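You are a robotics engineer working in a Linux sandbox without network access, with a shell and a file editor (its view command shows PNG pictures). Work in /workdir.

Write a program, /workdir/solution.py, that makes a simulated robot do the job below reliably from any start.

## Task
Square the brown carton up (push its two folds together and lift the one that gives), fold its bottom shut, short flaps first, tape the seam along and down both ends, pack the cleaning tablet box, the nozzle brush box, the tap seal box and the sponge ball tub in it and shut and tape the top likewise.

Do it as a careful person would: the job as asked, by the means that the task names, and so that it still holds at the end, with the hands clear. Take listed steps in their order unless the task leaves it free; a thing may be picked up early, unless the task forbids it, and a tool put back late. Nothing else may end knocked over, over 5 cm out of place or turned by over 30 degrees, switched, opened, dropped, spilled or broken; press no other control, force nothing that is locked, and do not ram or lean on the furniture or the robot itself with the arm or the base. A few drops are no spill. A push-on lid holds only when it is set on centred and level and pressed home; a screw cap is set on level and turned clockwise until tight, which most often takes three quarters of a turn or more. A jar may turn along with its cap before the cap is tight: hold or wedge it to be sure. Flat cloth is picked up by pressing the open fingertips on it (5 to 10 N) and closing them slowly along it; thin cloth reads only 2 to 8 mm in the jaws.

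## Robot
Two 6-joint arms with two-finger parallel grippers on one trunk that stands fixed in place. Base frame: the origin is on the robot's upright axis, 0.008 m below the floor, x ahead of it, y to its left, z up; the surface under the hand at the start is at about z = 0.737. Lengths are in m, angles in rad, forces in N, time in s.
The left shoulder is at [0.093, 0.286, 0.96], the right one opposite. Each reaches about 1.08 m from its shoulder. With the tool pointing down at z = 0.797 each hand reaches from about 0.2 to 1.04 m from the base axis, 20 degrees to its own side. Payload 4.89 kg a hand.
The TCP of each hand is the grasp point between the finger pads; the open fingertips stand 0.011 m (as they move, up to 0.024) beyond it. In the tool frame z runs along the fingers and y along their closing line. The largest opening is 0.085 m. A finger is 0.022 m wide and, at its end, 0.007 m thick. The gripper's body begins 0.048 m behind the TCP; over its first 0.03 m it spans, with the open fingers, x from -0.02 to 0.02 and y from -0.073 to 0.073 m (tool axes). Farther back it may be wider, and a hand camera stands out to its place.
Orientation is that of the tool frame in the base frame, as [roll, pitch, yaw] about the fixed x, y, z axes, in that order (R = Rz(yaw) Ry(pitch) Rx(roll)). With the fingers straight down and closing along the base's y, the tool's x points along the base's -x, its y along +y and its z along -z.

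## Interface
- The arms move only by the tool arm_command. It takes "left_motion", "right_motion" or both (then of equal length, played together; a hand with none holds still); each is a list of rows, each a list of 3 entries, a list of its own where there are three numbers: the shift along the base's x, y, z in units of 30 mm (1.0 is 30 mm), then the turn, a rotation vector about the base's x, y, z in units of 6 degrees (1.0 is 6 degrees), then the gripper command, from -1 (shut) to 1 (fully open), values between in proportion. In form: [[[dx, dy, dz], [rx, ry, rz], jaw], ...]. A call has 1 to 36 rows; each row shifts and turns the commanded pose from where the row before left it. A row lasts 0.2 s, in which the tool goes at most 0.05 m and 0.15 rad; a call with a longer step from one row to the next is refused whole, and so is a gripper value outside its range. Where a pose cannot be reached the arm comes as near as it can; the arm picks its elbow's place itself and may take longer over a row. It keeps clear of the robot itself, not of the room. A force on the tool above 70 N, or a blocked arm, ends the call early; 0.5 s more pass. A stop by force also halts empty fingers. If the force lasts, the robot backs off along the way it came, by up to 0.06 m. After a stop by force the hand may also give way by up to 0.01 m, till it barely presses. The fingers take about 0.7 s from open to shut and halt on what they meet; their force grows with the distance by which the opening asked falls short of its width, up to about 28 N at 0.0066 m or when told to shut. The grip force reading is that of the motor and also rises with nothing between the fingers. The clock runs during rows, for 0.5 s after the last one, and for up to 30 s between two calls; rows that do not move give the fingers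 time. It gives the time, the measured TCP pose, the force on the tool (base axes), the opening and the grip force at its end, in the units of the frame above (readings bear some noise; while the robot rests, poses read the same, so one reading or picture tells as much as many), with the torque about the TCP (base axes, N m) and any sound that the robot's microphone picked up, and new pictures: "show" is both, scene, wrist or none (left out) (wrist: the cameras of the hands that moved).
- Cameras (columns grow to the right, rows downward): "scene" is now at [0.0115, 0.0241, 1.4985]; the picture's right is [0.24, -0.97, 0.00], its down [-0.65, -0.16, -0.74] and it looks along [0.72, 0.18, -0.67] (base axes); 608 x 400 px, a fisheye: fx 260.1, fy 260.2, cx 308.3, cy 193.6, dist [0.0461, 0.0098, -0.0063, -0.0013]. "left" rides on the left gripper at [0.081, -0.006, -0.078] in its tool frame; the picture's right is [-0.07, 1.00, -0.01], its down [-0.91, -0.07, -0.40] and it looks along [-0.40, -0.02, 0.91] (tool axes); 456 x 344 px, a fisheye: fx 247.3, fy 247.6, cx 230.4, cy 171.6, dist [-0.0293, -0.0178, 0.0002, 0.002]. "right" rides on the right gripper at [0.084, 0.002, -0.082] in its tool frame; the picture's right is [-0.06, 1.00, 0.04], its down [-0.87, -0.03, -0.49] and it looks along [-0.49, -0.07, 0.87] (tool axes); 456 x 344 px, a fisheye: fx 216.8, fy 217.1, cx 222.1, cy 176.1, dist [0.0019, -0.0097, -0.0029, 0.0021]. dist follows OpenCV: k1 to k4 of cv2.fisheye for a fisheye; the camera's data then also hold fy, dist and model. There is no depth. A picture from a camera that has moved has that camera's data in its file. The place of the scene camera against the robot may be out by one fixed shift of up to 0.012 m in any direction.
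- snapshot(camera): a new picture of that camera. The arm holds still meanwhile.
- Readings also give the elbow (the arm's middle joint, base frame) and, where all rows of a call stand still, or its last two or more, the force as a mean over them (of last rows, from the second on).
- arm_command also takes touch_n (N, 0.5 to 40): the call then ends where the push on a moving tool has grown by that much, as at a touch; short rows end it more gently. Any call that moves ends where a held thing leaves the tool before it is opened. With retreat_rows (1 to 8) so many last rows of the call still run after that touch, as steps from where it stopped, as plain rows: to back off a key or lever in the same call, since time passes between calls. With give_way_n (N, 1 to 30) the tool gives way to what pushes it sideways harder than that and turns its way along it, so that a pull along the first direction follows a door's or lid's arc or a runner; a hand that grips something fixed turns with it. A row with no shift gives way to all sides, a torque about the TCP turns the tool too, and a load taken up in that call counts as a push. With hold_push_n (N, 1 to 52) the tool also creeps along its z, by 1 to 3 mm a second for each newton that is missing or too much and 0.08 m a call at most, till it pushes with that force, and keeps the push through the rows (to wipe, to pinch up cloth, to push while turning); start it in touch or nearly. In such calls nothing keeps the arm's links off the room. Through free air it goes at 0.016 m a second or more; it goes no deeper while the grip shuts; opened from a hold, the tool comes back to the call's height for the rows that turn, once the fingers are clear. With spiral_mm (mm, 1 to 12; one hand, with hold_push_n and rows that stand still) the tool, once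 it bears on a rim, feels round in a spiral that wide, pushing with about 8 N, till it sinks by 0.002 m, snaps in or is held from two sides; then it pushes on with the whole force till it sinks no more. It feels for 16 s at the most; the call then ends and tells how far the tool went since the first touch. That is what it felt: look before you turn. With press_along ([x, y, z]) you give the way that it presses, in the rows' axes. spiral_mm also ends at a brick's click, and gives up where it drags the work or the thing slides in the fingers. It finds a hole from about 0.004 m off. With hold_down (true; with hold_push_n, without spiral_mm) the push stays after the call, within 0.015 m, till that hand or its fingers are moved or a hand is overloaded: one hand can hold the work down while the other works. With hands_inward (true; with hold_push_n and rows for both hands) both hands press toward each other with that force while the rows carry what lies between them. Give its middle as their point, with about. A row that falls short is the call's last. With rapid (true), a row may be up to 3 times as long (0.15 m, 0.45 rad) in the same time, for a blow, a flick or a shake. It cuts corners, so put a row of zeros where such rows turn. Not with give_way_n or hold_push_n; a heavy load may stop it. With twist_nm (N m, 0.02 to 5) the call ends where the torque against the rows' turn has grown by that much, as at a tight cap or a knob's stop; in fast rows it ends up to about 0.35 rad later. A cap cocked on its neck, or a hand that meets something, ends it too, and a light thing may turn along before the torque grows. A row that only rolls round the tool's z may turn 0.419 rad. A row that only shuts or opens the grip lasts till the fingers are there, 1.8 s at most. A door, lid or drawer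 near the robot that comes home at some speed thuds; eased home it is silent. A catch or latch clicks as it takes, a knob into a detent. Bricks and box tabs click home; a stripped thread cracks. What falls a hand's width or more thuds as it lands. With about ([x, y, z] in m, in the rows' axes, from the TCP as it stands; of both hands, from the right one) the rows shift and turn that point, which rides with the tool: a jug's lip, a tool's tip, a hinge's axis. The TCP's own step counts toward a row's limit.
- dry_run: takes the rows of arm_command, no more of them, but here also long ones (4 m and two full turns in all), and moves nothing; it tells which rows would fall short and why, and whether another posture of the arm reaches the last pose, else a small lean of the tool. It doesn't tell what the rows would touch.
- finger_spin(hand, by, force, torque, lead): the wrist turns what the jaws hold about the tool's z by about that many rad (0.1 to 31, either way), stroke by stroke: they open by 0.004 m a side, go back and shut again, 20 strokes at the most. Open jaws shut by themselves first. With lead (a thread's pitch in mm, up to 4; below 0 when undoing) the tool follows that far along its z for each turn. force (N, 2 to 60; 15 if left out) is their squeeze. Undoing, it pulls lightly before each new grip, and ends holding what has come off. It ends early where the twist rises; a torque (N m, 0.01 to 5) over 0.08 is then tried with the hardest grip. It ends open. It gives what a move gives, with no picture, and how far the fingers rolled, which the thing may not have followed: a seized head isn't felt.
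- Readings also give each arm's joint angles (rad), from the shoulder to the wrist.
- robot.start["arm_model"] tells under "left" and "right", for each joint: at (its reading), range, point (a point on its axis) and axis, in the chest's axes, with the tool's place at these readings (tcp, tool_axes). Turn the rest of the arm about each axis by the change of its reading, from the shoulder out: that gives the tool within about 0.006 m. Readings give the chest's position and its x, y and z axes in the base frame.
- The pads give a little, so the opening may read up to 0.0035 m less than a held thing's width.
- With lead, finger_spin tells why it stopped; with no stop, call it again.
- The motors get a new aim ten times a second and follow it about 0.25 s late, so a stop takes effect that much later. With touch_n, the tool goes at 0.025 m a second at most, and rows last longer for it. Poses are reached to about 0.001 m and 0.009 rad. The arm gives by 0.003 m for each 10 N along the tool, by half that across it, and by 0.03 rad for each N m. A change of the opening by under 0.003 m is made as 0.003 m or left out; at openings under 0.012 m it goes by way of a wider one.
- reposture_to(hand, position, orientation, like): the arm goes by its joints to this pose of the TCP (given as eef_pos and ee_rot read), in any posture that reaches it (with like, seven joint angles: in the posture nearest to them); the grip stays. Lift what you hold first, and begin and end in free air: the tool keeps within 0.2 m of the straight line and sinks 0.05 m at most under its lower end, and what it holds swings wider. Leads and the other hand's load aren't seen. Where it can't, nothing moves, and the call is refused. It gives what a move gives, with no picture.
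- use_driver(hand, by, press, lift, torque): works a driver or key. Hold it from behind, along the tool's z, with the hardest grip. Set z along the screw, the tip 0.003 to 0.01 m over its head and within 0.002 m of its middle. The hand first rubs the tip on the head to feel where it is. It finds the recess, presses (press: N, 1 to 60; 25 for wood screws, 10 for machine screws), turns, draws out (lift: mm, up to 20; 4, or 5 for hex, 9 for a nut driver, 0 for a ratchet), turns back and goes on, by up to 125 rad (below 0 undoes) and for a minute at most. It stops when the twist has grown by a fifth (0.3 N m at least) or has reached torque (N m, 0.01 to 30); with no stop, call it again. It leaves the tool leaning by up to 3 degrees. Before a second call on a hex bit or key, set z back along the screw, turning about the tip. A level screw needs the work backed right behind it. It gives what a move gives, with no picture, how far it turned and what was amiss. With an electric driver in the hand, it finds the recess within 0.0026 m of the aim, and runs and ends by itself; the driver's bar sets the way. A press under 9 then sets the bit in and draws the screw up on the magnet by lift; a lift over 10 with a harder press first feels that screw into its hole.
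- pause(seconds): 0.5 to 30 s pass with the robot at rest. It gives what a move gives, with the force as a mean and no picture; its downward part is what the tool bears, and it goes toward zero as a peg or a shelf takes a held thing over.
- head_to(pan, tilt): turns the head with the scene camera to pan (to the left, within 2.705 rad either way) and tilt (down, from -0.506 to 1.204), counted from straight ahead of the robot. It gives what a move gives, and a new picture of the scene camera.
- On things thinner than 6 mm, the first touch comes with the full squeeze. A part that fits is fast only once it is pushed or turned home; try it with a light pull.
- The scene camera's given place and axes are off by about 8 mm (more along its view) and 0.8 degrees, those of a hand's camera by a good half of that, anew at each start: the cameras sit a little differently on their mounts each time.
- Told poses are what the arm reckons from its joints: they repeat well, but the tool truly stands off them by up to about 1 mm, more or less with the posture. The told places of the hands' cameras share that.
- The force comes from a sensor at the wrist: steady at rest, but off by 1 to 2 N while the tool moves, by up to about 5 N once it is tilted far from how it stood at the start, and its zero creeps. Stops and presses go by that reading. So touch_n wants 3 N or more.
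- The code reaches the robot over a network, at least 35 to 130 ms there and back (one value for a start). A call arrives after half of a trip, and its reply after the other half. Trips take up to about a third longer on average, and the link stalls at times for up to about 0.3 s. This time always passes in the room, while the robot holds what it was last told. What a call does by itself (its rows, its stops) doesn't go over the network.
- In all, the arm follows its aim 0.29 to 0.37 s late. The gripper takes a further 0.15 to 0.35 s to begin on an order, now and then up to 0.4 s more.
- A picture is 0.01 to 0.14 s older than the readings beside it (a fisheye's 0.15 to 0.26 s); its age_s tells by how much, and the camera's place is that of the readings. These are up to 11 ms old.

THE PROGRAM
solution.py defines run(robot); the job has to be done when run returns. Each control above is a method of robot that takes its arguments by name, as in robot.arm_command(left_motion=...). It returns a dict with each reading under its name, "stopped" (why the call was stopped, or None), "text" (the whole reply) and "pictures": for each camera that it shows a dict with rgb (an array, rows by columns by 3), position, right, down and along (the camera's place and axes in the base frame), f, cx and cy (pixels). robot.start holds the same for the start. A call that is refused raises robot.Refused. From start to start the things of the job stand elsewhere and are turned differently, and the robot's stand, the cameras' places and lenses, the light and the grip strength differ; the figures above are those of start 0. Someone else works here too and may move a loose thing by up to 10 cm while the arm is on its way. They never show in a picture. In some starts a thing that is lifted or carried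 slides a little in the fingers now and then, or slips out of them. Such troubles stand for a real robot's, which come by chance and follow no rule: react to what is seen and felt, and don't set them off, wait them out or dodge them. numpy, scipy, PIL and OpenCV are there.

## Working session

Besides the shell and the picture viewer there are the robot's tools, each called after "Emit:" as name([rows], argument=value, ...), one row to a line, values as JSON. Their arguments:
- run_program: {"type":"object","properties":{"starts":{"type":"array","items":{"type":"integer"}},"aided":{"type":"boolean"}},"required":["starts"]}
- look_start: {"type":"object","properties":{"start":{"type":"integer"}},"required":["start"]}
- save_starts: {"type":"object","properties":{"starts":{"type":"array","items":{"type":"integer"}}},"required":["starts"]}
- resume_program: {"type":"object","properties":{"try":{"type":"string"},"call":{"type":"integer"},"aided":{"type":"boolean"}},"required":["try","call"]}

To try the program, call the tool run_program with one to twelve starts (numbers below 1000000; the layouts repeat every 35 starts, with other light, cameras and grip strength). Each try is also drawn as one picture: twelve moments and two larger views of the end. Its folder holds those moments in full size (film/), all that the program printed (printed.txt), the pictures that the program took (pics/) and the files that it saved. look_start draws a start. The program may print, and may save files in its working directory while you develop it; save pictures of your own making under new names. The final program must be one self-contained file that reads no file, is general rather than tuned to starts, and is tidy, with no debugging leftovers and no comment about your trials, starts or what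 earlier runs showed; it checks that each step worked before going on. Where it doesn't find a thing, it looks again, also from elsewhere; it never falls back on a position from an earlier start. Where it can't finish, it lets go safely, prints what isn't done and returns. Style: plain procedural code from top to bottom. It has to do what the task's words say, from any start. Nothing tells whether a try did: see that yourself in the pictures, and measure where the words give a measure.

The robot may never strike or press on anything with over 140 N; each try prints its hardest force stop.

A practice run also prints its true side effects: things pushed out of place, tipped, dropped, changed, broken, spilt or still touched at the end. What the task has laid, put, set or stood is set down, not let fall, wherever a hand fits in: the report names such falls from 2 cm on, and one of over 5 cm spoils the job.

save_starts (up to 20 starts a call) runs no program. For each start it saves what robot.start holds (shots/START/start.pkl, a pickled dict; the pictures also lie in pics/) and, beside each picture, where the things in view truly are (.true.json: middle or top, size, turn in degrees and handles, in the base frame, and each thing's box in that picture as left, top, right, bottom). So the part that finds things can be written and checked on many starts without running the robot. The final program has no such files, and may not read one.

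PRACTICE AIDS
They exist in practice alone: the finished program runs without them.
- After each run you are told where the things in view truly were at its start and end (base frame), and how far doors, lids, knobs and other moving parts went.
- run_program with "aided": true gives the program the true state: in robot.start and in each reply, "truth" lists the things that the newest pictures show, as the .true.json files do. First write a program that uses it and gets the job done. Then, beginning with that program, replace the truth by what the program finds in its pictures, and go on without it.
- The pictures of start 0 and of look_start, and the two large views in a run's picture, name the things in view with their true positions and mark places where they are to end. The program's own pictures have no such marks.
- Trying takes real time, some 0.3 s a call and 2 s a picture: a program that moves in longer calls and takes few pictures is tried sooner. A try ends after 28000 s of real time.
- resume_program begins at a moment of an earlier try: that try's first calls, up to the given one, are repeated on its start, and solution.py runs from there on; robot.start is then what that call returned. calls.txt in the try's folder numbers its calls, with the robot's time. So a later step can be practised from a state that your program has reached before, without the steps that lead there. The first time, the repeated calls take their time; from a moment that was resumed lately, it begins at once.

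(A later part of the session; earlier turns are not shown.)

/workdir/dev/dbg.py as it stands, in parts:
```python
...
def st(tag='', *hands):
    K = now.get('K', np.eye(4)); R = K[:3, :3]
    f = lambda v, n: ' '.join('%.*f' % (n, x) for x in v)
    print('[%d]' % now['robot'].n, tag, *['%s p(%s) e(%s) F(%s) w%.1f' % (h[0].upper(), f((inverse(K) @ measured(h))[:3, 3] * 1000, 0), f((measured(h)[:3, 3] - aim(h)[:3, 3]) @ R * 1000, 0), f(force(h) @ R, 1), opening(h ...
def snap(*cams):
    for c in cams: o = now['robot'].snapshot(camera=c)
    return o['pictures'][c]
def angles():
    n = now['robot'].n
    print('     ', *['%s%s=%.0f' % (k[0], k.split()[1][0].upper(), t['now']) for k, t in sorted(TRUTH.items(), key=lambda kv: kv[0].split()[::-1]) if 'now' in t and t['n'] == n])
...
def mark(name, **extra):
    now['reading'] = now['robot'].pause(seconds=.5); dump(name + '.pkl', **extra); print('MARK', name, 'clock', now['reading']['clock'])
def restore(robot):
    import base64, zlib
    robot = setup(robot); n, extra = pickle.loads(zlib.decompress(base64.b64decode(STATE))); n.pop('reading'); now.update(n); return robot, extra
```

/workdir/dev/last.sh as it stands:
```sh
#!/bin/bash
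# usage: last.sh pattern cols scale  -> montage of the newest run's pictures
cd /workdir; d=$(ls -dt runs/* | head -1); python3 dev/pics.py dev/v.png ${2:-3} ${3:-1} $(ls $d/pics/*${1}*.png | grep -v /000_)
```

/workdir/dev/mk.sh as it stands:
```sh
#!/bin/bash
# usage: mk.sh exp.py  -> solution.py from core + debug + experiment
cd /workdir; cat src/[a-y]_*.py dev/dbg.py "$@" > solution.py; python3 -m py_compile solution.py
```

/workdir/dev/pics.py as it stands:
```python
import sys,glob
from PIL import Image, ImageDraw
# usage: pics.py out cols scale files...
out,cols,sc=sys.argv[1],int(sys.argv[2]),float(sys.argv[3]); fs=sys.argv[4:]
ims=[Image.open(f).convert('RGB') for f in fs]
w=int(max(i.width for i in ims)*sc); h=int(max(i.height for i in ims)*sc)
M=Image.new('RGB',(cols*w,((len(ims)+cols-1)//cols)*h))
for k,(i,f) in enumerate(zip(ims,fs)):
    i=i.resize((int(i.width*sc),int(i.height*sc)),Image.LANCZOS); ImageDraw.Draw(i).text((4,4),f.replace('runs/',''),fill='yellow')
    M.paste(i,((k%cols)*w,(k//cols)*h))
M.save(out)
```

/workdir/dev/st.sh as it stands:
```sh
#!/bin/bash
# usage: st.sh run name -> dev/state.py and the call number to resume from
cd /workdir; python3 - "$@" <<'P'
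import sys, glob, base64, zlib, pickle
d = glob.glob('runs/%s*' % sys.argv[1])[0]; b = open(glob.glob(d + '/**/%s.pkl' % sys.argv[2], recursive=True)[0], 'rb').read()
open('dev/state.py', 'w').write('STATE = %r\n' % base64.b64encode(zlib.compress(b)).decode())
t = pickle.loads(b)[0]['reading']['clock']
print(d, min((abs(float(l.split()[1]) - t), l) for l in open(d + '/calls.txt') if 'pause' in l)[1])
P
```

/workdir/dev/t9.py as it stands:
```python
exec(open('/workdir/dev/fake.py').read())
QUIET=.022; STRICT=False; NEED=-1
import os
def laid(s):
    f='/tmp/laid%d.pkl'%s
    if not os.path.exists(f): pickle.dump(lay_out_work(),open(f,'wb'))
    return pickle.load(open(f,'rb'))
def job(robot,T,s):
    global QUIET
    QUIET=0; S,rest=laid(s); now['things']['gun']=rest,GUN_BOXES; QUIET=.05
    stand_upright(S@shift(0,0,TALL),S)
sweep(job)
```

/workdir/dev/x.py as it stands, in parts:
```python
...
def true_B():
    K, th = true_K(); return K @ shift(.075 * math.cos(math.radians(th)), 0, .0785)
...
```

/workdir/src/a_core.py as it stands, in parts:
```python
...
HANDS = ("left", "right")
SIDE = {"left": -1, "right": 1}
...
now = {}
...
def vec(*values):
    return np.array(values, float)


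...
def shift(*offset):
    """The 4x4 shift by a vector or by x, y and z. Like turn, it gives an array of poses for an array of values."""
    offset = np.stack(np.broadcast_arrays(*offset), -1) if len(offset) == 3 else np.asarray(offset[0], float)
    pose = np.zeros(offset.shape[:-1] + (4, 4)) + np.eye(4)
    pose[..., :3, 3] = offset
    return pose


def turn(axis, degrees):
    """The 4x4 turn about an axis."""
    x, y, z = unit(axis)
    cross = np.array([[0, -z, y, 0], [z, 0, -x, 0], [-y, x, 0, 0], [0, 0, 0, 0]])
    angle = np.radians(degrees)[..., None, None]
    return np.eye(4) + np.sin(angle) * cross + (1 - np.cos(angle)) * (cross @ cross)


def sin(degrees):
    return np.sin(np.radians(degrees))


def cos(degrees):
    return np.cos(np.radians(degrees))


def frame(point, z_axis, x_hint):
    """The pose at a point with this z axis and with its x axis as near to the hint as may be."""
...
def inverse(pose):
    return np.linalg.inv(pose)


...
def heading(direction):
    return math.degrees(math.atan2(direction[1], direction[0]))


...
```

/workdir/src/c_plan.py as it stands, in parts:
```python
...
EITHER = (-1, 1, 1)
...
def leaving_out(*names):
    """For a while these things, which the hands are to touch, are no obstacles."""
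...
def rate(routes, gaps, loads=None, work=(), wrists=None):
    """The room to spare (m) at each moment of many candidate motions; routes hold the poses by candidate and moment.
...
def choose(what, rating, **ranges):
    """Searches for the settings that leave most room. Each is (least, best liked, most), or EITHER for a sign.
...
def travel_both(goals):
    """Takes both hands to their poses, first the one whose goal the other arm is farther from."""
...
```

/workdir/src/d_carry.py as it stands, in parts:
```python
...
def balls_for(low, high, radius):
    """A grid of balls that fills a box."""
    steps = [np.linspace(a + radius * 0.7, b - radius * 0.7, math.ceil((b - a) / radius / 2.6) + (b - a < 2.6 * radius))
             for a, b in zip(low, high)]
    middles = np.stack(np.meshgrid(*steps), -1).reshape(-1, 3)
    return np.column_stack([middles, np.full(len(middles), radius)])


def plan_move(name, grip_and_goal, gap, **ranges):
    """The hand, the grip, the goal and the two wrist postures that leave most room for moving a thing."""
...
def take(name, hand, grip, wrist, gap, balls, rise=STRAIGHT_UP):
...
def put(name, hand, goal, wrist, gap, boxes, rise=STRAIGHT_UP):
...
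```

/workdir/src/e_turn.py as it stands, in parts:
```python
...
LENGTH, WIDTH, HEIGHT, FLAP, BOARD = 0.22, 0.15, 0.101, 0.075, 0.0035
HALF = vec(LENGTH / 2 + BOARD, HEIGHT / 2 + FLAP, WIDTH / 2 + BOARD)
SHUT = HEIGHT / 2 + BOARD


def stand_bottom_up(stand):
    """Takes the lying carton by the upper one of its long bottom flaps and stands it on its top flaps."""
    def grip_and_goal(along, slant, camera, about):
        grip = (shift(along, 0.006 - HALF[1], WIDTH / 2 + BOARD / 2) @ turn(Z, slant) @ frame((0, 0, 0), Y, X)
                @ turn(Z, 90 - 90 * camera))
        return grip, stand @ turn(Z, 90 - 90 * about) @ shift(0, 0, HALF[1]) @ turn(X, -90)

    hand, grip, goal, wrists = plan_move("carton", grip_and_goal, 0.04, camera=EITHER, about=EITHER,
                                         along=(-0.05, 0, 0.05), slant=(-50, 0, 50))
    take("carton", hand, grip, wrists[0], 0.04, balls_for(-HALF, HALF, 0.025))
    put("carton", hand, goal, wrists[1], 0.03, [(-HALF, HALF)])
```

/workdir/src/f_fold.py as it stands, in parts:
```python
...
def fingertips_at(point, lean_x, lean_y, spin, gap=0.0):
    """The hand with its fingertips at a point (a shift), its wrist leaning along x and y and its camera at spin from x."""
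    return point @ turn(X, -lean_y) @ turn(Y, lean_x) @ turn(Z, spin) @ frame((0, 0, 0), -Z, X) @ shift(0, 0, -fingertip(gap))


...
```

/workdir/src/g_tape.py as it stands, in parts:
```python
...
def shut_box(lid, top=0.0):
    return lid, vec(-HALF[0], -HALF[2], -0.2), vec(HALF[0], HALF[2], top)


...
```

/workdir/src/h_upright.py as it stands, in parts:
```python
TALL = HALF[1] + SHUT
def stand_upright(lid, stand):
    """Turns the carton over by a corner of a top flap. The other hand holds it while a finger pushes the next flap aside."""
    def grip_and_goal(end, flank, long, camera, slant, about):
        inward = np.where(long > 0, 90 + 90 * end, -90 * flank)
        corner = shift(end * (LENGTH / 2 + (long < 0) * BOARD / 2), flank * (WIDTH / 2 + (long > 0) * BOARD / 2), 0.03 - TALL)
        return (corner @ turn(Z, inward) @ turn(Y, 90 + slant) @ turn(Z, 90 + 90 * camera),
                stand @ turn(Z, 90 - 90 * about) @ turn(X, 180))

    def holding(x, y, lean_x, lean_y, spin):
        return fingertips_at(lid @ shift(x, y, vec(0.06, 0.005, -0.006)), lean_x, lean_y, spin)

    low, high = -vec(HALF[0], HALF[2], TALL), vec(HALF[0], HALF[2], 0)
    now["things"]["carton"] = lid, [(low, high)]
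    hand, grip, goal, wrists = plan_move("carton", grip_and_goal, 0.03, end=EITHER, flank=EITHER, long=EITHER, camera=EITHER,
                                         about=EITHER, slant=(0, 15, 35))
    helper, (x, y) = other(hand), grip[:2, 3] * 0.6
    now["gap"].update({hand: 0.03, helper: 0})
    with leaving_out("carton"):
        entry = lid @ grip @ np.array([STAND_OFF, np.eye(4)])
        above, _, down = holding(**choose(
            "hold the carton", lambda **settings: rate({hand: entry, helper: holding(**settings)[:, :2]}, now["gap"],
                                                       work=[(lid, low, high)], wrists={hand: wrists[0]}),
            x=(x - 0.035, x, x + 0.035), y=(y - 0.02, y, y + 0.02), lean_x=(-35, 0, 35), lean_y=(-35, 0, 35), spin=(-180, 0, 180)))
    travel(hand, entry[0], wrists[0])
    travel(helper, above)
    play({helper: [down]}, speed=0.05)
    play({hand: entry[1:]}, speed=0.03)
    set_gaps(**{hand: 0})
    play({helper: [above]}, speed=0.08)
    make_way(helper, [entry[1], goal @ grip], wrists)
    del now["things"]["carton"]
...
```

Emit:
resume_program(try="066_start22", call=161, aided=true)

```text
start 22: the program crashed; ended at 486 s after 25 calls; force stops 0; side effects: parcel right is still touched; parcel back is still touched; parcel back bottom is still touched; parcel right bottom is still touched; picture: runs/068_start22/film.png
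truly, at the start (base frame, m): brown carton middle [0.558, -0.098, 0.73], turned -117.0 degrees; cleaning tablet box middle [0.842, 0.036, 0.745], turned 64.0 degrees; brown carton inside top [0.518, -0.078, 0.807], turned -117.0 degrees; nozzle brush box middle [0.618, 0.096, 0.742], turned 154.0 degrees; tap seal box middle [0.765, 0.122, 0.742], turned 70.0 degrees; sponge ball tub middle [0.654, 0.258, 0.745], turned -111.0 degrees; brown carton back top flap middle [0.569, -0.272, 0.739], turned to 0.0 degrees (shut 90.0, open 0.0); brown carton front top flap middle [0.637, -0.138, 0.73], turned to 0.0 degrees (shut 90.0, open 0.0); brown carton left top flap middle [0.65, -0.105, 0.737], turned to 0.0 degrees (shut 90.0, open 0.0); brown carton back wall middle [0.49, -0.232, 0.739], turned to 178.0 degrees (shut 90.0, open 0.0); brown carton left wall middle [0.574, -0.067, 0.737], turned to 2.0 degrees (shut 90.0, open 0.0); brown carton back bottom flap middle [0.411, -0.192, 0.739], turned to 0.0 degrees (shut 90.0, open 0.0); brown carton front bottom flap middle [0.479, -0.058, 0.73], turned to 0.0 degrees (shut 90.0, open 0.0); brown carton left bottom flap middle [0.498, -0.028, 0.737], turned to 0.0 degrees (shut 90.0, open 0.0); carton leaflet middle [0.908, -0.309, 0.861], turned -123.0 degrees; red tape gun middle [0.48, -0.425, 0.757], turned -30.0 degrees
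truly, at the end (base frame, m): brown carton middle [0.623, 0.072, 0.853], turned 124.0 degrees; cleaning tablet box middle [0.842, 0.036, 0.745], turned 64.0 degrees; tap seal box middle [0.765, 0.122, 0.742], turned 70.0 degrees; sponge ball tub middle [0.654, 0.258, 0.745], turned -111.0 degrees; brown carton back wall middle [0.493, -0.009, 0.853], turned to 92.5 degrees (shut 90.0, open 0.0); brown carton back bottom flap middle [0.524, 0.012, 0.903], turned to 90.3 degrees (shut 90.0, open 0.0); brown carton left bottom flap middle [0.601, -0.029, 0.9], turned to 90.0 degrees (shut 90.0, open 0.0); brown carton right bottom flap middle [0.514, 0.093, 0.886], turned to 111.0 degrees (shut 90.0, open 0.0); brown carton left wall middle [0.621, -0.061, 0.853], turned to 87.5 degrees (shut 90.0, open 0.0); brown carton right wall middle [0.495, 0.124, 0.853], turned to 87.5 degrees (shut 90.0, open 0.0); brown carton front bottom flap middle [0.592, 0.05, 0.903], turned to 90.1 degrees (shut 90.0, open 0.0); brown carton left top flap middle [0.621, -0.061, 0.768], turned to -0.0 degrees (shut 90.0, open 0.0); brown carton right top flap middle [0.495, 0.124, 0.768], turned to 0.0 degrees (shut 90.0, open 0.0); brown carton front top flap middle [0.616, 0.067, 0.765], turned to 14.0 degrees (shut 90.0, open 0.0)
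truly, parts that move: brown carton back top flap turns from 90 (shut) to 0 (open) degrees: 0 at the start, -13.9 to 1.5 on the way, -13.9 at the end; brown carton front top flap turns from 90 (shut) to 0 (open) degrees: 0 at the start, 0 to 14 on the way, 14 at the end; brown carton left top flap turns from 90 (shut) to 0 (open) degrees: 0 at the start, 0 to 0 on the way, -0 at the end; brown carton back wall turns from 90 (shut) to 0 (open) degrees: 178 at the start, 92.5 to 178 on the way, 92.5 at the end; brown carton left wall turns from 90 (shut) to 0 (open) degrees: 2 at the start, 2 to 87.5 on the way, 87.5 at the end; brown carton back bottom flap turns from 90 (shut) to 0 (open) degrees: 0 at the start, 0 to 90.3 on the way, 90.3 at the end; brown carton front bottom flap turns from 90 (shut) to 0 (open) degrees: 0 at the start, 0 to 90.2 on the way, 90.1 at the end; brown carton left bottom flap turns from 90 (shut) to 0 (open) degrees: 0 at the start, 0 to 90.1 on the way, 90 at the end
[0.5057 0.758  0.029 ]
  way left 0.035 None 1.5s [ 0.41  0.66  0.81  1.6   0.72 -0.93] [ 0.34  1.4   0.48  2.63  1.8  -2.9 ] [0.018 0.015] [58 50]
MARK taped clock 405.7
  plan move the carton 0.024 (0s) side=1 first=1 last=1 end=1 flank=1 long=-1 camer=1 about=1 slant=17 | 0l.room=0.022@1 0l.shoulder=-0.000@0 0l.reach=-0.132@0 0l.joints=0.008@0 1l.joints=0.018@1
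  [24] ['the right forearm leant on something, up to 63 N']
Traceback (most recent call last):
  File "solution.py", line 1180, in run
    stand_upright(F, S); snap('scene'); angles(); print(inverse(S) @ like_S(S)); mark('up', S=S)
    ~~~~~~~~~~~~~^^^^^^
  File "solution.py", line 965, in stand_upright
    put("carton", hand, goal, wrists[1], 0.03, [(low, high)])
    ~~~^^^^^^^^^^^^^^^^^^^^^^^^^^^^^^^^^^^^^^^^^^^^^^^^^^^^^^
  File "solution.py", line 707, in put
    travel(hand, shift(rise[-1]) @ pose, wrist, speed=0.2, spin=0.6)
    ~~~~~~^^^^^^^^^^^^^^^^^^^^^^^^^^^^^^^^^^^^^^^^^^^^^^^^^^^^^^^^^^
  File "solution.py", line 595, in travel
    why = play({hand: poses}, speed, spin) if abs(part[0, 4]) >= 0.2 else go_by_joints(hand, poses[-1], part[-1])
          ~~~~^^^^^^^^^^^^^^^^^^^^^^^^^^^^
  File "solution.py", line 1042, in play
    if (why and 'touch_n' not in kw and 'held thing' not in why or 'leant' in now['reading']['text']) and STRICT: snap('scene'); raise RuntimeError('stop')
                                                                                                                                 ^^^^^^^^^^^^^^^^^^^^^^^^^^
RuntimeError: stop
```

View /workdir/runs/068_start22/film.png

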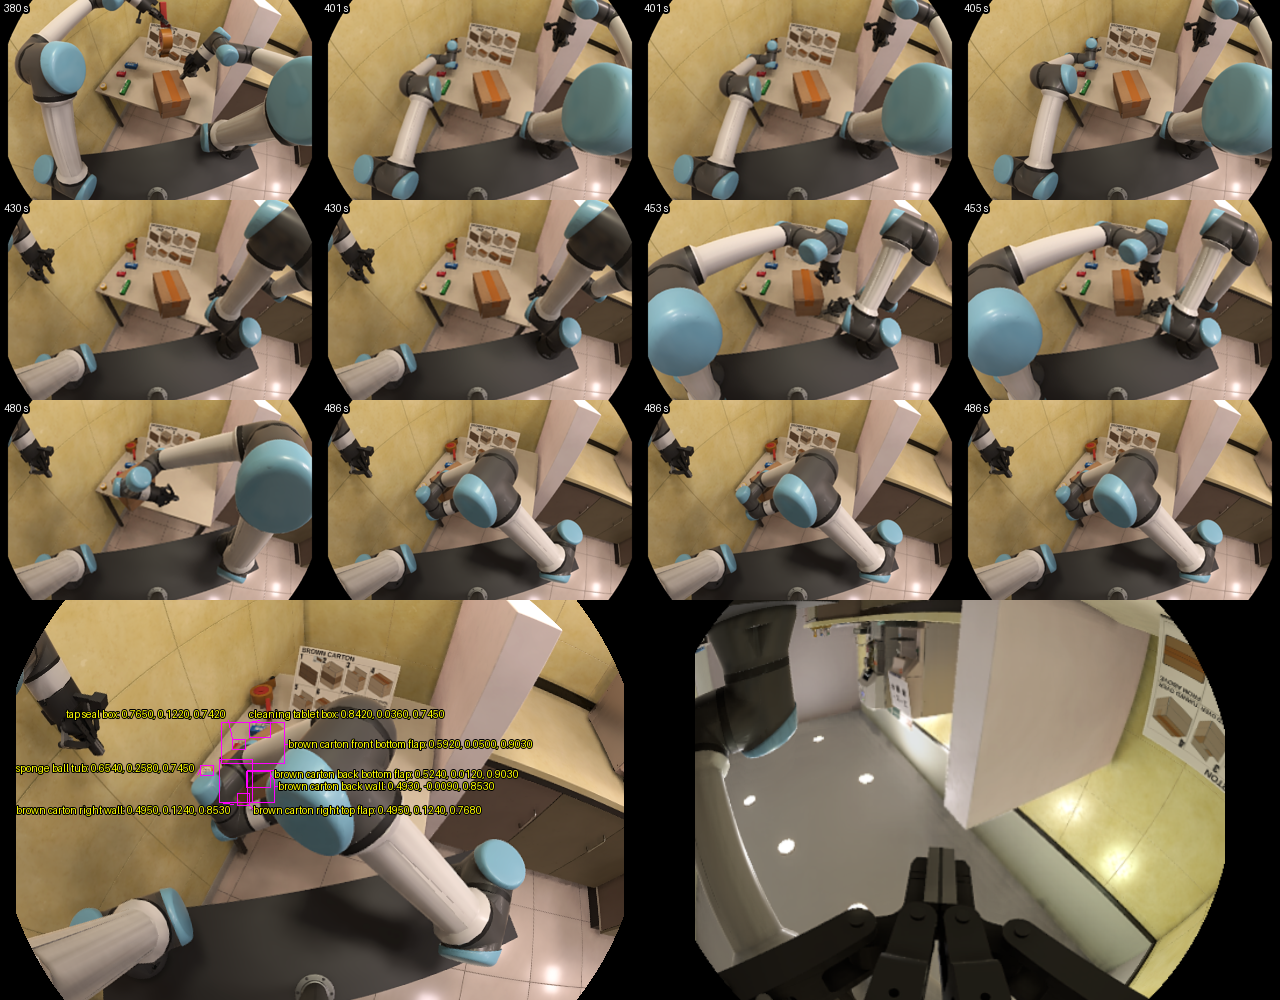

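```bash
cd /workdir && tail -22 runs/068_start22/calls.txt | cut -c1-150
```

```text
165 401.3 s arm_command
166 403.0 s arm_command
167 404.5 s arm_command
168 404.6 s snapshot
169 405.7 s pause
170 414.1 s arm_command
171 421.2 s arm_command
172 429.9 s arm_command
173 434.2 s arm_command
174 442.2 s arm_command
175 444.1 s arm_command
176 446.2 s arm_command
177 448.9 s arm_command
178 451.2 s arm_command
179 452.9 s arm_command
180 461.0 s arm_command
181 462.9 s arm_command
182 464.3 s arm_command
183 472.3 s arm_command
184 480.2 s arm_command
185 486.1 s arm_command
186 486.2 s snapshot
```

```bash
cd /workdir && dev/st.sh 068 taped && cat > dev/e9.py <<'P'
_p3 = play
def play(routes, *a, **kw):
    why = _p3(routes, *a, **kw)
    if not a:
        st(); snap('right', 'scene'); angles(); d = inverse(now['K']) @ true_B(); print('   box', d[:3, 3], heading(d[:3, 0]))
        if kw.get('speed') == .1: raise SystemExit
    return why
def run(robot):
    robot, x = restore(robot); F, S = x['F'], x['S']
    try: stand_upright(F, S)
    except SystemExit: pass
P
dev/mk.sh dev/x.py dev/state.py dev/e9.py
```

```text
runs/068_start22 169 405.7 s pause
```

Emit:
resume_program(try="068_start22", call=169, aided=true)

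```text
start 22: the program ran to its end; ended at 465 s after 23 calls; force stops 0; side effects: none; picture: runs/069_start22/film.png
truly, at the start (base frame, m): brown carton middle [0.558, -0.098, 0.73], turned -117.0 degrees; cleaning tablet box middle [0.842, 0.036, 0.745], turned 64.0 degrees; brown carton inside top [0.518, -0.078, 0.807], turned -117.0 degrees; nozzle brush box middle [0.618, 0.096, 0.742], turned 154.0 degrees; tap seal box middle [0.765, 0.122, 0.742], turned 70.0 degrees; sponge ball tub middle [0.654, 0.258, 0.745], turned -111.0 degrees; brown carton back top flap middle [0.569, -0.272, 0.739], turned to 0.0 degrees (shut 90.0, open 0.0); brown carton front top flap middle [0.637, -0.138, 0.73], turned to 0.0 degrees (shut 90.0, open 0.0); brown carton left top flap middle [0.65, -0.105, 0.737], turned to 0.0 degrees (shut 90.0, open 0.0); brown carton back wall middle [0.49, -0.232, 0.739], turned to 178.0 degrees (shut 90.0, open 0.0); brown carton left wall middle [0.574, -0.067, 0.737], turned to 2.0 degrees (shut 90.0, open 0.0); brown carton back bottom flap middle [0.411, -0.192, 0.739], turned to 0.0 degrees (shut 90.0, open 0.0); brown carton front bottom flap middle [0.479, -0.058, 0.73], turned to 0.0 degrees (shut 90.0, open 0.0); brown carton left bottom flap middle [0.498, -0.028, 0.737], turned to 0.0 degrees (shut 90.0, open 0.0); carton leaflet middle [0.908, -0.309, 0.861], turned -123.0 degrees; red tape gun middle [0.48, -0.425, 0.757], turned -30.0 degrees
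truly, at the end (base frame, m): brown carton middle [0.466, -0.087, 0.855], turned 174.0 degrees; cleaning tablet box middle [0.842, 0.036, 0.745], turned 64.0 degrees; brown carton inside top [0.458, -0.163, 0.899], turned 174.0 degrees; nozzle brush box middle [0.618, 0.096, 0.742], turned 154.0 degrees; tap seal box middle [0.765, 0.122, 0.742], turned 70.0 degrees; sponge ball tub middle [0.654, 0.258, 0.745], turned -111.0 degrees; brown carton right wall middle [0.343, -0.15, 0.855], turned to 87.5 degrees (shut 90.0, open 0.0); brown carton back wall middle [0.443, -0.239, 0.855], turned to 92.5 degrees (shut 90.0, open 0.0); brown carton right top flap middle [0.343, -0.15, 0.77], turned to 0.0 degrees (shut 90.0, open 0.0); brown carton back top flap middle [0.443, -0.239, 0.766], turned to -0.6 degrees (shut 90.0, open 0.0); brown carton right bottom flap middle [0.381, -0.156, 0.901], turned to 90.5 degrees (shut 90.0, open 0.0); brown carton back bottom flap middle [0.447, -0.201, 0.905], turned to 90.3 degrees (shut 90.0, open 0.0); brown carton front bottom flap middle [0.462, -0.125, 0.905], turned to 90.1 degrees (shut 90.0, open 0.0); brown carton front top flap middle [0.466, -0.087, 0.766], turned to 0.7 degrees (shut 90.0, open 0.0); brown carton left bottom flap middle [0.528, -0.169, 0.901], turned to 90.1 degrees (shut 90.0, open 0.0); brown carton left wall middle [0.566, -0.175, 0.855], turned to 87.5 degrees (shut 90.0, open 0.0)
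truly, parts that move: brown carton back top flap turns from 90 (shut) to 0 (open) degrees: 0 at the start, -6.5 to 1.4 on the way, -0.6 at the end; brown carton front top flap turns from 90 (shut) to 0 (open) degrees: 0 at the start, 0 to 0.7 on the way, 0.7 at the end; brown carton left top flap turns from 90 (shut) to 0 (open) degrees: 0 at the start, 0 to 0 on the way, -0 at the end; brown carton back wall turns from 90 (shut) to 0 (open) degrees: 178 at the start, 92.5 to 178 on the way, 92.5 at the end; brown carton left wall turns from 90 (shut) to 0 (open) degrees: 2 at the start, 2 to 87.5 on the way, 87.5 at the end; brown carton back bottom flap turns from 90 (shut) to 0 (open) degrees: 0 at the start, 0 to 90.3 on the way, 90.3 at the end; brown carton front bottom flap turns from 90 (shut) to 0 (open) degrees: 0 at the start, 0 to 90.2 on the way, 90.1 at the end; brown carton left bottom flap turns from 90 (shut) to 0 (open) degrees: 0 at the start, 0 to 90.1 on the way, 90.1 at the end
  plan move the carton 0.024 (0s) side=1 first=1 last=1 end=1 flank=1 long=-1 camer=1 about=1 slant=17 | 0l.room=0.022@1 0l.shoulder=-0.000@0 0l.reach=-0.132@0 0l.joints=0.008@0 1l.joints=0.018@1
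[7]  L p(67 46 24) e(-0 1 6) F(1.2 -1.1 10.4) w0.0 R p(112 133 -132) e(-0 1 0) F(1.2 0.5 3.6) w30.0
      bB=90 fB=90 lB=90 rB=90 bT=1 fT=-0 rT=0 bW=92 lW=88 rW=88
   box [-0.0001  0.0004 -0.0528] 0.06197723841352866
[10]  L p(67 45 26) e(-0 0 8) F(1.3 -4.3 15.8) w0.0 R p(108 81 -148) e(-4 6 1) F(-5.2 13.1 5.5) w32.8
      bB=90 fB=90 lB=90 rB=90 bT=-6 fT=-0 rT=0 bW=92 lW=88 rW=88
   box [-0.0031 -0.0035 -0.0441] -4.331854054430858
[13]  L p(66 46 26) e(-1 1 8) F(-1.8 -4.0 14.7) w0.0 R p(114 79 -148) e(2 4 2) F(9.3 10.4 6.1) w0.0
      bB=90 fB=90 lB=90 rB=90 bT=-3 fT=-0 rT=0 bW=92 lW=88 rW=88
   box [-0.0059 -0.0017 -0.0439] -6.634468986423712
[16]  L p(67 46 86) e(0 1 1) F(-0.6 0.2 -0.3) w0.0 R p(111 76 -148) e(-0 1 1) F(0.8 0.2 3.8) w0.0
      bB=90 fB=90 lB=90 rB=90 bT=-1 fT=1 rT=0 bW=92 lW=88 rW=88
   box [-0.0127 -0.0169 -0.0528] -8.522193474921911
[21]  L p(16 -546 257) e(0 1 2) F(-0.7 0.5 -0.4) w0.0 R p(111 75 -89) e(-1 0 0) F(1.1 0.9 3.2) w0.0
      bB=90 fB=90 lB=90 rB=90 bT=-1 fT=1 rT=0 bW=92 lW=88 rW=88
   box [-0.0127 -0.0169 -0.0528] -8.522193474921911
```

```bash
cd /workdir && dev/last.sh right 3 1
```

```text
(no output)
```

View /workdir/dev/v.png

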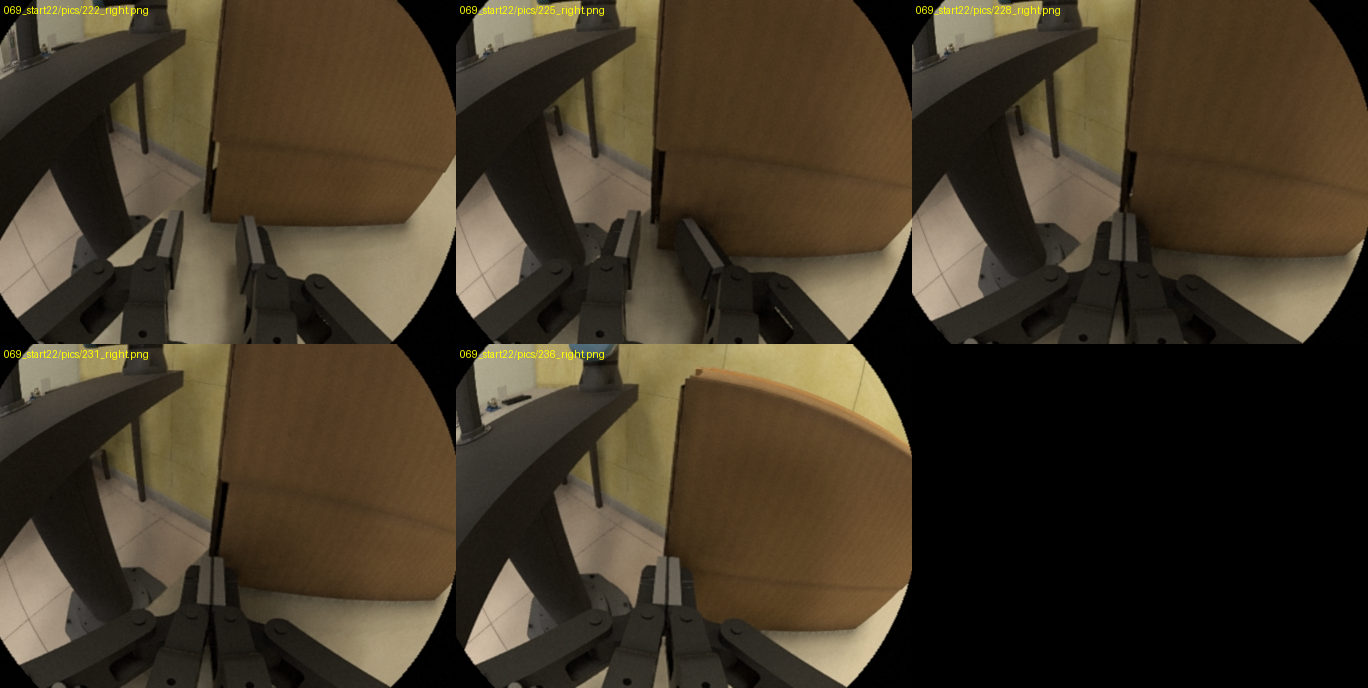

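```bash
cd /workdir && sed -i 's/grip\[:2, 3\] \* 0.6/grip[:2, 3] * vec(0.75, -0.4)/; s/x=(x - 0.035, x, x + 0.035), y=(y - 0.02, y, y + 0.02)/x=(x - 0.01, x, x + 0.01), y=(y - 0.015, y, y + 0.015)/; s/vec(0.06, 0.005, -0.006)/vec(0.06, 0.005, -0.013)/; s/0.03 - TALL/0.026 - TALL/' src/h_upright.py && dev/mk.sh dev/x.py dev/state.py dev/e9.py
```

```text
(no output)
```

Emit:
resume_program(try="068_start22", call=169, aided=true)

```text
start 22: the program ran to its end; ended at 461 s after 22 calls; force stops 0; side effects: none; picture: runs/070_start22/film.png
truly, at the start (base frame, m): brown carton middle [0.558, -0.098, 0.73], turned -117.0 degrees; cleaning tablet box middle [0.842, 0.036, 0.745], turned 64.0 degrees; brown carton inside top [0.518, -0.078, 0.807], turned -117.0 degrees; nozzle brush box middle [0.618, 0.096, 0.742], turned 154.0 degrees; tap seal box middle [0.765, 0.122, 0.742], turned 70.0 degrees; sponge ball tub middle [0.654, 0.258, 0.745], turned -111.0 degrees; brown carton back top flap middle [0.569, -0.272, 0.739], turned to 0.0 degrees (shut 90.0, open 0.0); brown carton front top flap middle [0.637, -0.138, 0.73], turned to 0.0 degrees (shut 90.0, open 0.0); brown carton left top flap middle [0.65, -0.105, 0.737], turned to 0.0 degrees (shut 90.0, open 0.0); brown carton back wall middle [0.49, -0.232, 0.739], turned to 178.0 degrees (shut 90.0, open 0.0); brown carton left wall middle [0.574, -0.067, 0.737], turned to 2.0 degrees (shut 90.0, open 0.0); brown carton back bottom flap middle [0.411, -0.192, 0.739], turned to 0.0 degrees (shut 90.0, open 0.0); brown carton front bottom flap middle [0.479, -0.058, 0.73], turned to 0.0 degrees (shut 90.0, open 0.0); brown carton left bottom flap middle [0.498, -0.028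, 0.737], turned to 0.0 degrees (shut 90.0, open 0.0); carton leaflet middle [0.908, -0.309, 0.861], turned -123.0 degrees; red tape gun middle [0.48, -0.425, 0.757], turned -30.0 degrees
truly, at the end (base frame, m): brown carton middle [0.452, -0.096, 0.855], turned 177.0 degrees; cleaning tablet box middle [0.842, 0.036, 0.745], turned 64.0 degrees; brown carton inside top [0.448, -0.173, 0.899], turned 177.0 degrees; nozzle brush box middle [0.618, 0.096, 0.742], turned 154.0 degrees; tap seal box middle [0.765, 0.122, 0.742], turned 70.0 degrees; sponge ball tub middle [0.654, 0.258, 0.745], turned -111.0 degrees; brown carton right wall middle [0.333, -0.167, 0.855], turned to 87.5 degrees (shut 90.0, open 0.0); brown carton right top flap middle [0.334, -0.167, 0.77], turned to 1.3 degrees (shut 90.0, open 0.0); brown carton back wall middle [0.438, -0.249, 0.855], turned to 92.5 degrees (shut 90.0, open 0.0); brown carton back top flap middle [0.438, -0.249, 0.766], turned to 0.4 degrees (shut 90.0, open 0.0); brown carton right bottom flap middle [0.371, -0.17, 0.901], turned to 90.2 degrees (shut 90.0, open 0.0); brown carton back bottom flap middle [0.44, -0.211, 0.905], turned to 90.3 degrees (shut 90.0, open 0.0); brown carton front bottom flap middle [0.45, -0.134, 0.905], turned to 90.2 degrees (shut 90.0, open 0.0); brown carton front top flap middle [0.452, -0.096, 0.766], turned to 0.1 degrees (shut 90.0, open 0.0)
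truly, parts that move: brown carton back top flap turns from 90 (shut) to 0 (open) degrees: 0 at the start, 0 to 9.8 on the way, 0.4 at the end; brown carton front top flap turns from 90 (shut) to 0 (open) degrees: 0 at the start, -0.7 to 0.2 on the way, 0.1 at the end; brown carton left top flap turns from 90 (shut) to 0 (open) degrees: 0 at the start, 0 to 0 on the way, -0 at the end; brown carton back wall turns from 90 (shut) to 0 (open) degrees: 178 at the start, 92.5 to 178 on the way, 92.5 at the end; brown carton left wall turns from 90 (shut) to 0 (open) degrees: 2 at the start, 2 to 87.5 on the way, 87.5 at the end; brown carton back bottom flap turns from 90 (shut) to 0 (open) degrees: 0 at the start, 0 to 90.3 on the way, 90.3 at the end; brown carton front bottom flap turns from 90 (shut) to 0 (open) degrees: 0 at the start, 0 to 90.2 on the way, 90.2 at the end; brown carton left bottom flap turns from 90 (shut) to 0 (open) degrees: 0 at the start, 0 to 90.1 on the way, 90.1 at the end
  plan move the carton 0.023 (0s) side=1 first=1 last=1 end=1 flank=1 long=-1 camer=1 about=1 slant=18 | 0l.room=0.022@1 0l.shoulder=0.000@0 0l.reach=-0.128@0 0l.joints=0.008@0 1l.joints=0.023@1
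[6]  L p(85 -28 23) e(1 2 12) F(2.9 -1.7 24.8) w0.0 R p(111 132 -135) e(-0 -0 -0) F(1.0 0.2 3.0) w30.0
      bB=90 fB=90 rB=90 bT=2 fT=-1 rT=0 bW=92 rW=88
   box [-0.0001  0.0008 -0.053 ] -0.01226764523747488
[9]  L p(84 -29 23) e(-0 1 12) F(2.0 -4.8 24.2) w0.0 R p(111 76 -154) e(-1 1 -0) F(0.0 5.9 3.6) w32.5
      bB=90 fB=90 rB=90 bT=10 fT=-0 lT=-0 rT=2 bW=92 rW=88
   box [ 0.0026  0.0047 -0.0531] -4.408268894637686
[12]  L p(83 -29 23) e(-0 1 12) F(1.4 -5.0 23.7) w0.0 R p(112 76 -153) e(1 1 0) F(5.4 4.1 3.3) w28.0
      bB=90 fB=90 rB=90 bT=10 fT=-0 lT=-0 rT=2 bW=92 rW=88
   box [ 0.0017  0.0044 -0.0531] -4.181389402769732
  [15] STOP stopped in row 4 (right hand): the held thing left the tool; the commanded pose is now the measured one
[16]  L p(84 -30 84) e(0 -0 0) F(-0.2 0.3 0.0) w0.0 R p(111 75 -154) e(0 0 0) F(0.8 0.3 3.7) w28.0
      bB=90 fB=90 rB=90 bT=0 fT=0 rT=1 bW=92 rW=88
   box [-0.0014 -0.0067 -0.0529] -4.914750534511032
[20]  L p(15 -547 255) e(-0 0 -0) F(-0.2 0.6 0.9) w0.0 R p(112 75 -93) e(0 -0 0) F(1.4 0.1 2.6) w28.0
      bB=90 fB=90 rB=90 bT=0 fT=0 rT=1 bW=92 rW=88
   box [-0.0027 -0.0075 -0.0529] -5.0211383465917585
```

```bash
cd /workdir && dev/last.sh right 3 1
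```

```text
(no output)
```

View /workdir/dev/v.png

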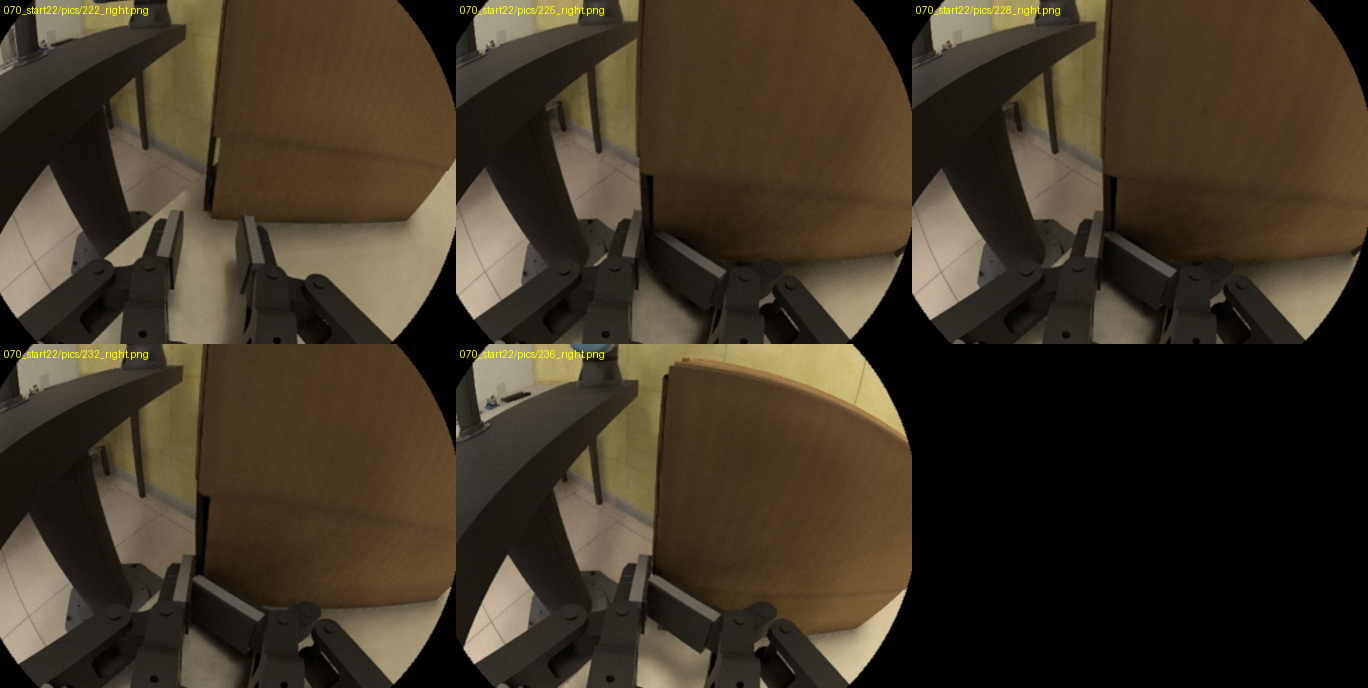

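```bash
cd /workdir && export OMP_NUM_THREADS=1 OPENBLAS_NUM_THREADS=1
mv src/h_upright.py dev/old_upright.py; python3 - <<'P'
s=open('src/e_turn.py').read()
s=s[:s.index('def stand_bottom_up')].replace("SHUT = HEIGHT / 2 + BOARD\n","SHUT = HEIGHT / 2 + BOARD\nTALL = HALF[1] + SHUT\n")+'''def stand_up(stand):
    """Takes the lying carton by the upper flap of its near end and stands it on its far end."""
    (low, high), = now["things"]["carton"][1]

    def grip_and_goal(along, slant, camera, about):
        grip = (shift(along, 0.006 - HALF[1], WIDTH / 2 + BOARD / 2) @ turn(Z, slant) @ frame((0, 0, 0), Y, X)
                @ turn(Z, 90 - 90 * camera))
        return grip, stand @ turn(Z, 90 - 90 * about) @ shift(0, 0, high[1]) @ turn(X, -90)

    hand, grip, goal, wrists = plan_move("carton", grip_and_goal, 0.04, camera=EITHER, about=EITHER,
                                         along=(-0.05, 0, 0.05), slant=(-50, 0, 50))
    take("carton", hand, grip, wrists[0], 0.04, balls_for(low, high, 0.025))
    put("carton", hand, goal, wrists[1], 0.03, [(low, high)])


def lay_down(stand):
    """Both hands clamp the carton by its ends and tip it backward; once past its balance, the table turns it between them."""
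    grip_height, tipped = 0.115, 55
    angles = vec(0, 0, 0, 0, 20, 38, tipped, 66, 78, 90, 90, 90)
    z = grip_height * cos(angles) + HALF[2] * sin(angles) + vec(0.09, 0, 0, 0.012, 0.012, 0.01, 0, 0, 0, -0.002, 0, 0.1)
    y = np.interp(angles, [0, tipped, 90], [0, -0.015, 0.06])
    apart = vec(0.02, 0.02, *[-0.003] * 8, 0.02, 0.02)

    def routes(**settings):
        poses = {}
        for hand, side in SIDE.items():
            rock, lean, camera = (settings[hand + part] for part in ("_rock", "_lean", "_camera"))
            point = shift(side * (HALF[0] + apart + 0.011 * cos(lean)), y, z)
            poses[hand] = stand @ fingertips_at(point, side * lean, rock + np.minimum(angles, tipped), 90 - 90 * side * camera, 0.01)
        return poses

    spans = {"_rock": (-60, -30, 0), "_lean": (20, 25, 60), "_camera": EITHER}
    now["gap"].update(left=0.01, right=0.01)
    tube = stand @ shift(0, y, z) @ turn(X, -angles) @ shift(0, 0, TALL - grip_height)
    with leaving_out("carton"):
        poses = routes(**choose("lay the carton down", lambda **settings: rate(routes(**settings), now["gap"], work=[shut_box(tube)]),
                                **{hand + part: span for hand in HANDS for part, span in spans.items()}))
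    travel_both({hand: route[0] for hand, route in poses.items()})
    play({hand: route[1:3] for hand, route in poses.items()}, speed=0.06)
    play({hand: route[3:7] for hand, route in poses.items()}, speed=0.05, spin=0.3)
    play({hand: route[7:10] for hand, route in poses.items()}, speed=0.05, spin=0.3)
    play({hand: route[10:] for hand, route in poses.items()}, speed=0.06)
P'''[:-1]
open('src/e_turn.py','w').write(s)
s=open('dev/t9.py').read()
s=s.replace("QUIET=.05","QUIET=.025").replace("    stand_upright(S@shift(0,0,TALL),S)\n","""    F=S@shift(0,0,TALL); now['things']['carton']=F,[shut_box(F)[1:]]; lay_down(S)
    now['things']['carton']=S@shift(0,.071,HALF[2]),[(-HALF,vec(HALF[0],SHUT,HALF[2]))]; stand_up(S)
""")
open('dev/t9.py','w').write(s)
P
time python3 dev/t9.py | grep -v 'plan make\|\[1\] model' | cut -c1-250 | tr '\n' ' ' | sed 's/   \([pFw[J]\)/\n  \1/g'
```

```text
 0 40 35 (2s)  1 29 37 (2s)  2 40 37 (2s)  3 40 36 (2s)  4 40 34 (2s)  5 40 37 40 (2s)  6 7 35 40 (2s)
  plan lay the carton down 0.008 (1s) lrock=-52 llean=23 lcame=1 rrock=-60 rlean=36 rcame=1 | 0r.room=0.008@9
  [6] model: ['right part 0.008']
  [7] model: ['left reach 0.001']
  [10] model: ['left reach 0.001']  7 30 34 40 (2s)  8 40 37 (2s)  9 31 34 (2s) 10 40 37 (2s) 11 -10 (1s)
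  plan lay the carton down -0.011 (1s) lrock=-48 llean=23 lcame=1 rrock=-60 rlean=35 rcame=1 | 0r.room=-0.011@9
  [6] model: ['right part -0.011']
  FAIL model ['job:11', 'lay_down:53', 'play:50'] 12 40 35 (2s) 13 2 35 40 (2s)
  plan lay the carton down 0.002 (1s) lrock=-56 llean=22 lcame=1 rrock=-60 rlean=36 rcame=1 | 0r.room=0.002@9
  [5] model: ['right part 0.002']
  [6] model: ['left reach 0.001', 'right part 0.010', 'right lim 0.002']
  [7] model: ['right part 0.012']
  [9] model: ['left reach 0.001'] 14 40 33 40 (2s) 15 0 34 40 (2s)
  plan lay the carton down -0.000 (1s) lrock=-39 llean=24 lcame=1 rrock=-60 rlean=35 rcame=1 | 0r.room=-0.000@9
  [2] model: ['right part 0.002']
  [5] model: ['right part -0.000']
  [6] model: ['left reach -0.010', 'left lim -0.004', 'right part 0.005']
  [7] model: ['right part 0.007']
  [9] model: ['left reach 0.000', 'left lim 0.000'] 16 38 35 40 (2s)
  [2] model: ['right part 0.012'] 17 17 34 40 (2s)
  plan lay the carton down 0.018 (1s) lrock=-55 llean=22 lcame=1 rrock=-60 rlean=32 rcame=1 | 0r.room=0.018@9 0r.joints=0.018@10
  [6] model: ['right lim 0.001'] 18 16 37 40 (2s)
  plan lay the carton down 0.017 (1s) lrock=-51 llean=24 lcame=1 rrock=-59 rlean=20 rcame=1 | 0r.room=0.017@9 0r.joints=0.017@10
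  [2] model: ['right lim 0.001']
  [3] model: ['right lim 0.001']
  [4] model: ['right lim 0.001']
  [6] model: ['right lim 0.001'] 19 40 37 (2s)
  [2] model: ['right part 0.003'] 20 24 35 40 (2s)
  plan lay the carton down 0.024 (1s) lrock=-52 llean=20 lcame=1 rrock=-52 rlean=20 rcame=1 | 0r.room=0.024@9 0r.joints=0.024@10 21 40 36 (2s) 22 3 37 40 (2s)
  plan lay the carton down 0.004 (1s) lrock=-59 llean=20 lcame=1 rrock=-60 rlean=20 rcame=1 | 0l.reach=0.010@11 0l.joints=0.008@11 0r.joints=0.004@10
  [6] model: ['right lim -0.001']
  [7] model: ['left reach -0.010', 'left lim -0.004', 'right lim -0.006']
  [8] model: ['left reach 0.000', 'left lim -0.000'] 23 40 33 40 (2s) 24 40 35 (2s) 25 24 35 40 (2s)
  plan lay the carton down 0.025 (1s) lrock=-55 llean=22 lcame=1 rrock=-60 rlean=37 rcame=1 | 0r.room=0.025@9 0r.joints=0.025@10 26 40 35 40 (2s) 27 38 35 40 (2s) 28 9 34 40 (2s)
  plan lay the carton down 0.009 (1s) lrock=-40 llean=30 lcame=1 rrock=-60 rlean=34 rcame=1 | 0r.room=0.009@9
  [6] model: ['right part 0.009'] 29 40 37 (2s) 30 40 34 40 (2s) 31 40 34 (2s) 32 17 34 40 (2s)
  plan lay the carton down 0.017 (1s) lrock=-46 llean=26 lcame=1 rrock=-60 rlean=36 rcame=1 | 0l.reach=0.025@11 0r.room=0.017@9 33 40 37 (2s) 34 40 34 (2s) 
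real	0m35.632s
user	1m3.581s
sys	0m4.797s
```

```bash
cd /workdir && export OMP_NUM_THREADS=1 OPENBLAS_NUM_THREADS=1 && sed -i 's/np.interp(angles, \[0, tipped, 90\], \[0, -0.015, 0.06\])/np.interp(angles, [0, tipped, 66, 90], [0, -0.04, -0.018, -0.015])/' src/e_turn.py && sed -i 's/shift(0,.071,HALF/shift(0,-.004,HALF/' dev/t9.py && time python3 dev/t9.py | grep -v 'plan make\|model:' | cut -c1-250 | tr '\n' ' ' | sed 's/   \([pFw[J]\)/\n  \1/g'
cat > dev/e9.py <<'P'
_p3 = play
def play(routes, *a, **kw):
    why = _p3(routes, *a, **kw)
    if not a and LOUD:
        st(); snap('scene'); d = inverse(now['K']) @ true_B(); print('   box', d[:3, 3], Rotation.from_matrix(d[:3, :3]).as_euler('xyz', degrees=True).round(1))
    return why
LOUD = True
def run(robot):
    robot, x = restore(robot); F, S = x['F'], x['S']; now['K'] = F @ shift(0, 0, -TALL)
    lay_down(now['K']); angles()
    B = true_B(); B = frame(B[:3, 3], Z, F[:3, 0] * 0 + B[:3, 0] * np.sign(B[:3, 0] @ F[:3, 0]))
    now['things']['carton'] = B, [(-HALF, vec(HALF[0], SHUT, HALF[2]))]; mark('lying', S=S)
    stand_up(S); angles(); mark('up', S=S)
P
dev/mk.sh dev/x.py dev/state.py dev/e9.py
```

```text
 0 40 34 (2s)  1 40 35 40 (2s)  2 40 36 40 (2s)  3 40 35 (2s)  4 40 35 (2s)  5 40 37 40 (3s)  6 40 35 40 (2s)  7 40 35 (2s)  8 40 37 (2s)  9 40 35 (2s) 10 40 37 40 (2s) 11 32 35 40 (2s) 12 40 34 (2s) 13 34 35 40 (2s) 14 40 34 (2s) 15 39 35 40 (2s) 16 40 35 (2s) 17 40 34 40 (2s) 18 18 34 40 (2s)
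  plan lay the carton down 0.018 (1s) lrock=-39 llean=24 lcame=1 rrock=-53 rlean=20 rcame=1 | 0r.joints=0.018@10 19 40 37 40 (2s) 20 21 34 (2s)
  plan lay the carton down 0.022 (1s) lrock=-40 llean=25 lcame=1 rrock=-39 rlean=20 rcame=1 | 0r.joints=0.022@10 21 40 36 (2s) 22 32 34 40 (2s) 23 39 34 (2s) 24 40 34 (2s) 25 40 35 40 (2s) 26 40 33 (2s) 27 32 34 (2s) 28 40 35 (2s) 29 40 37 40 (2s) 30 40 34 (2s) 31 40 34 (2s) 32 40 35 40 (2s) 33 40 37 40 (2s) 34 40 31 (2s) 
real	0m34.069s
user	1m1.422s
sys	0m5.118s
```

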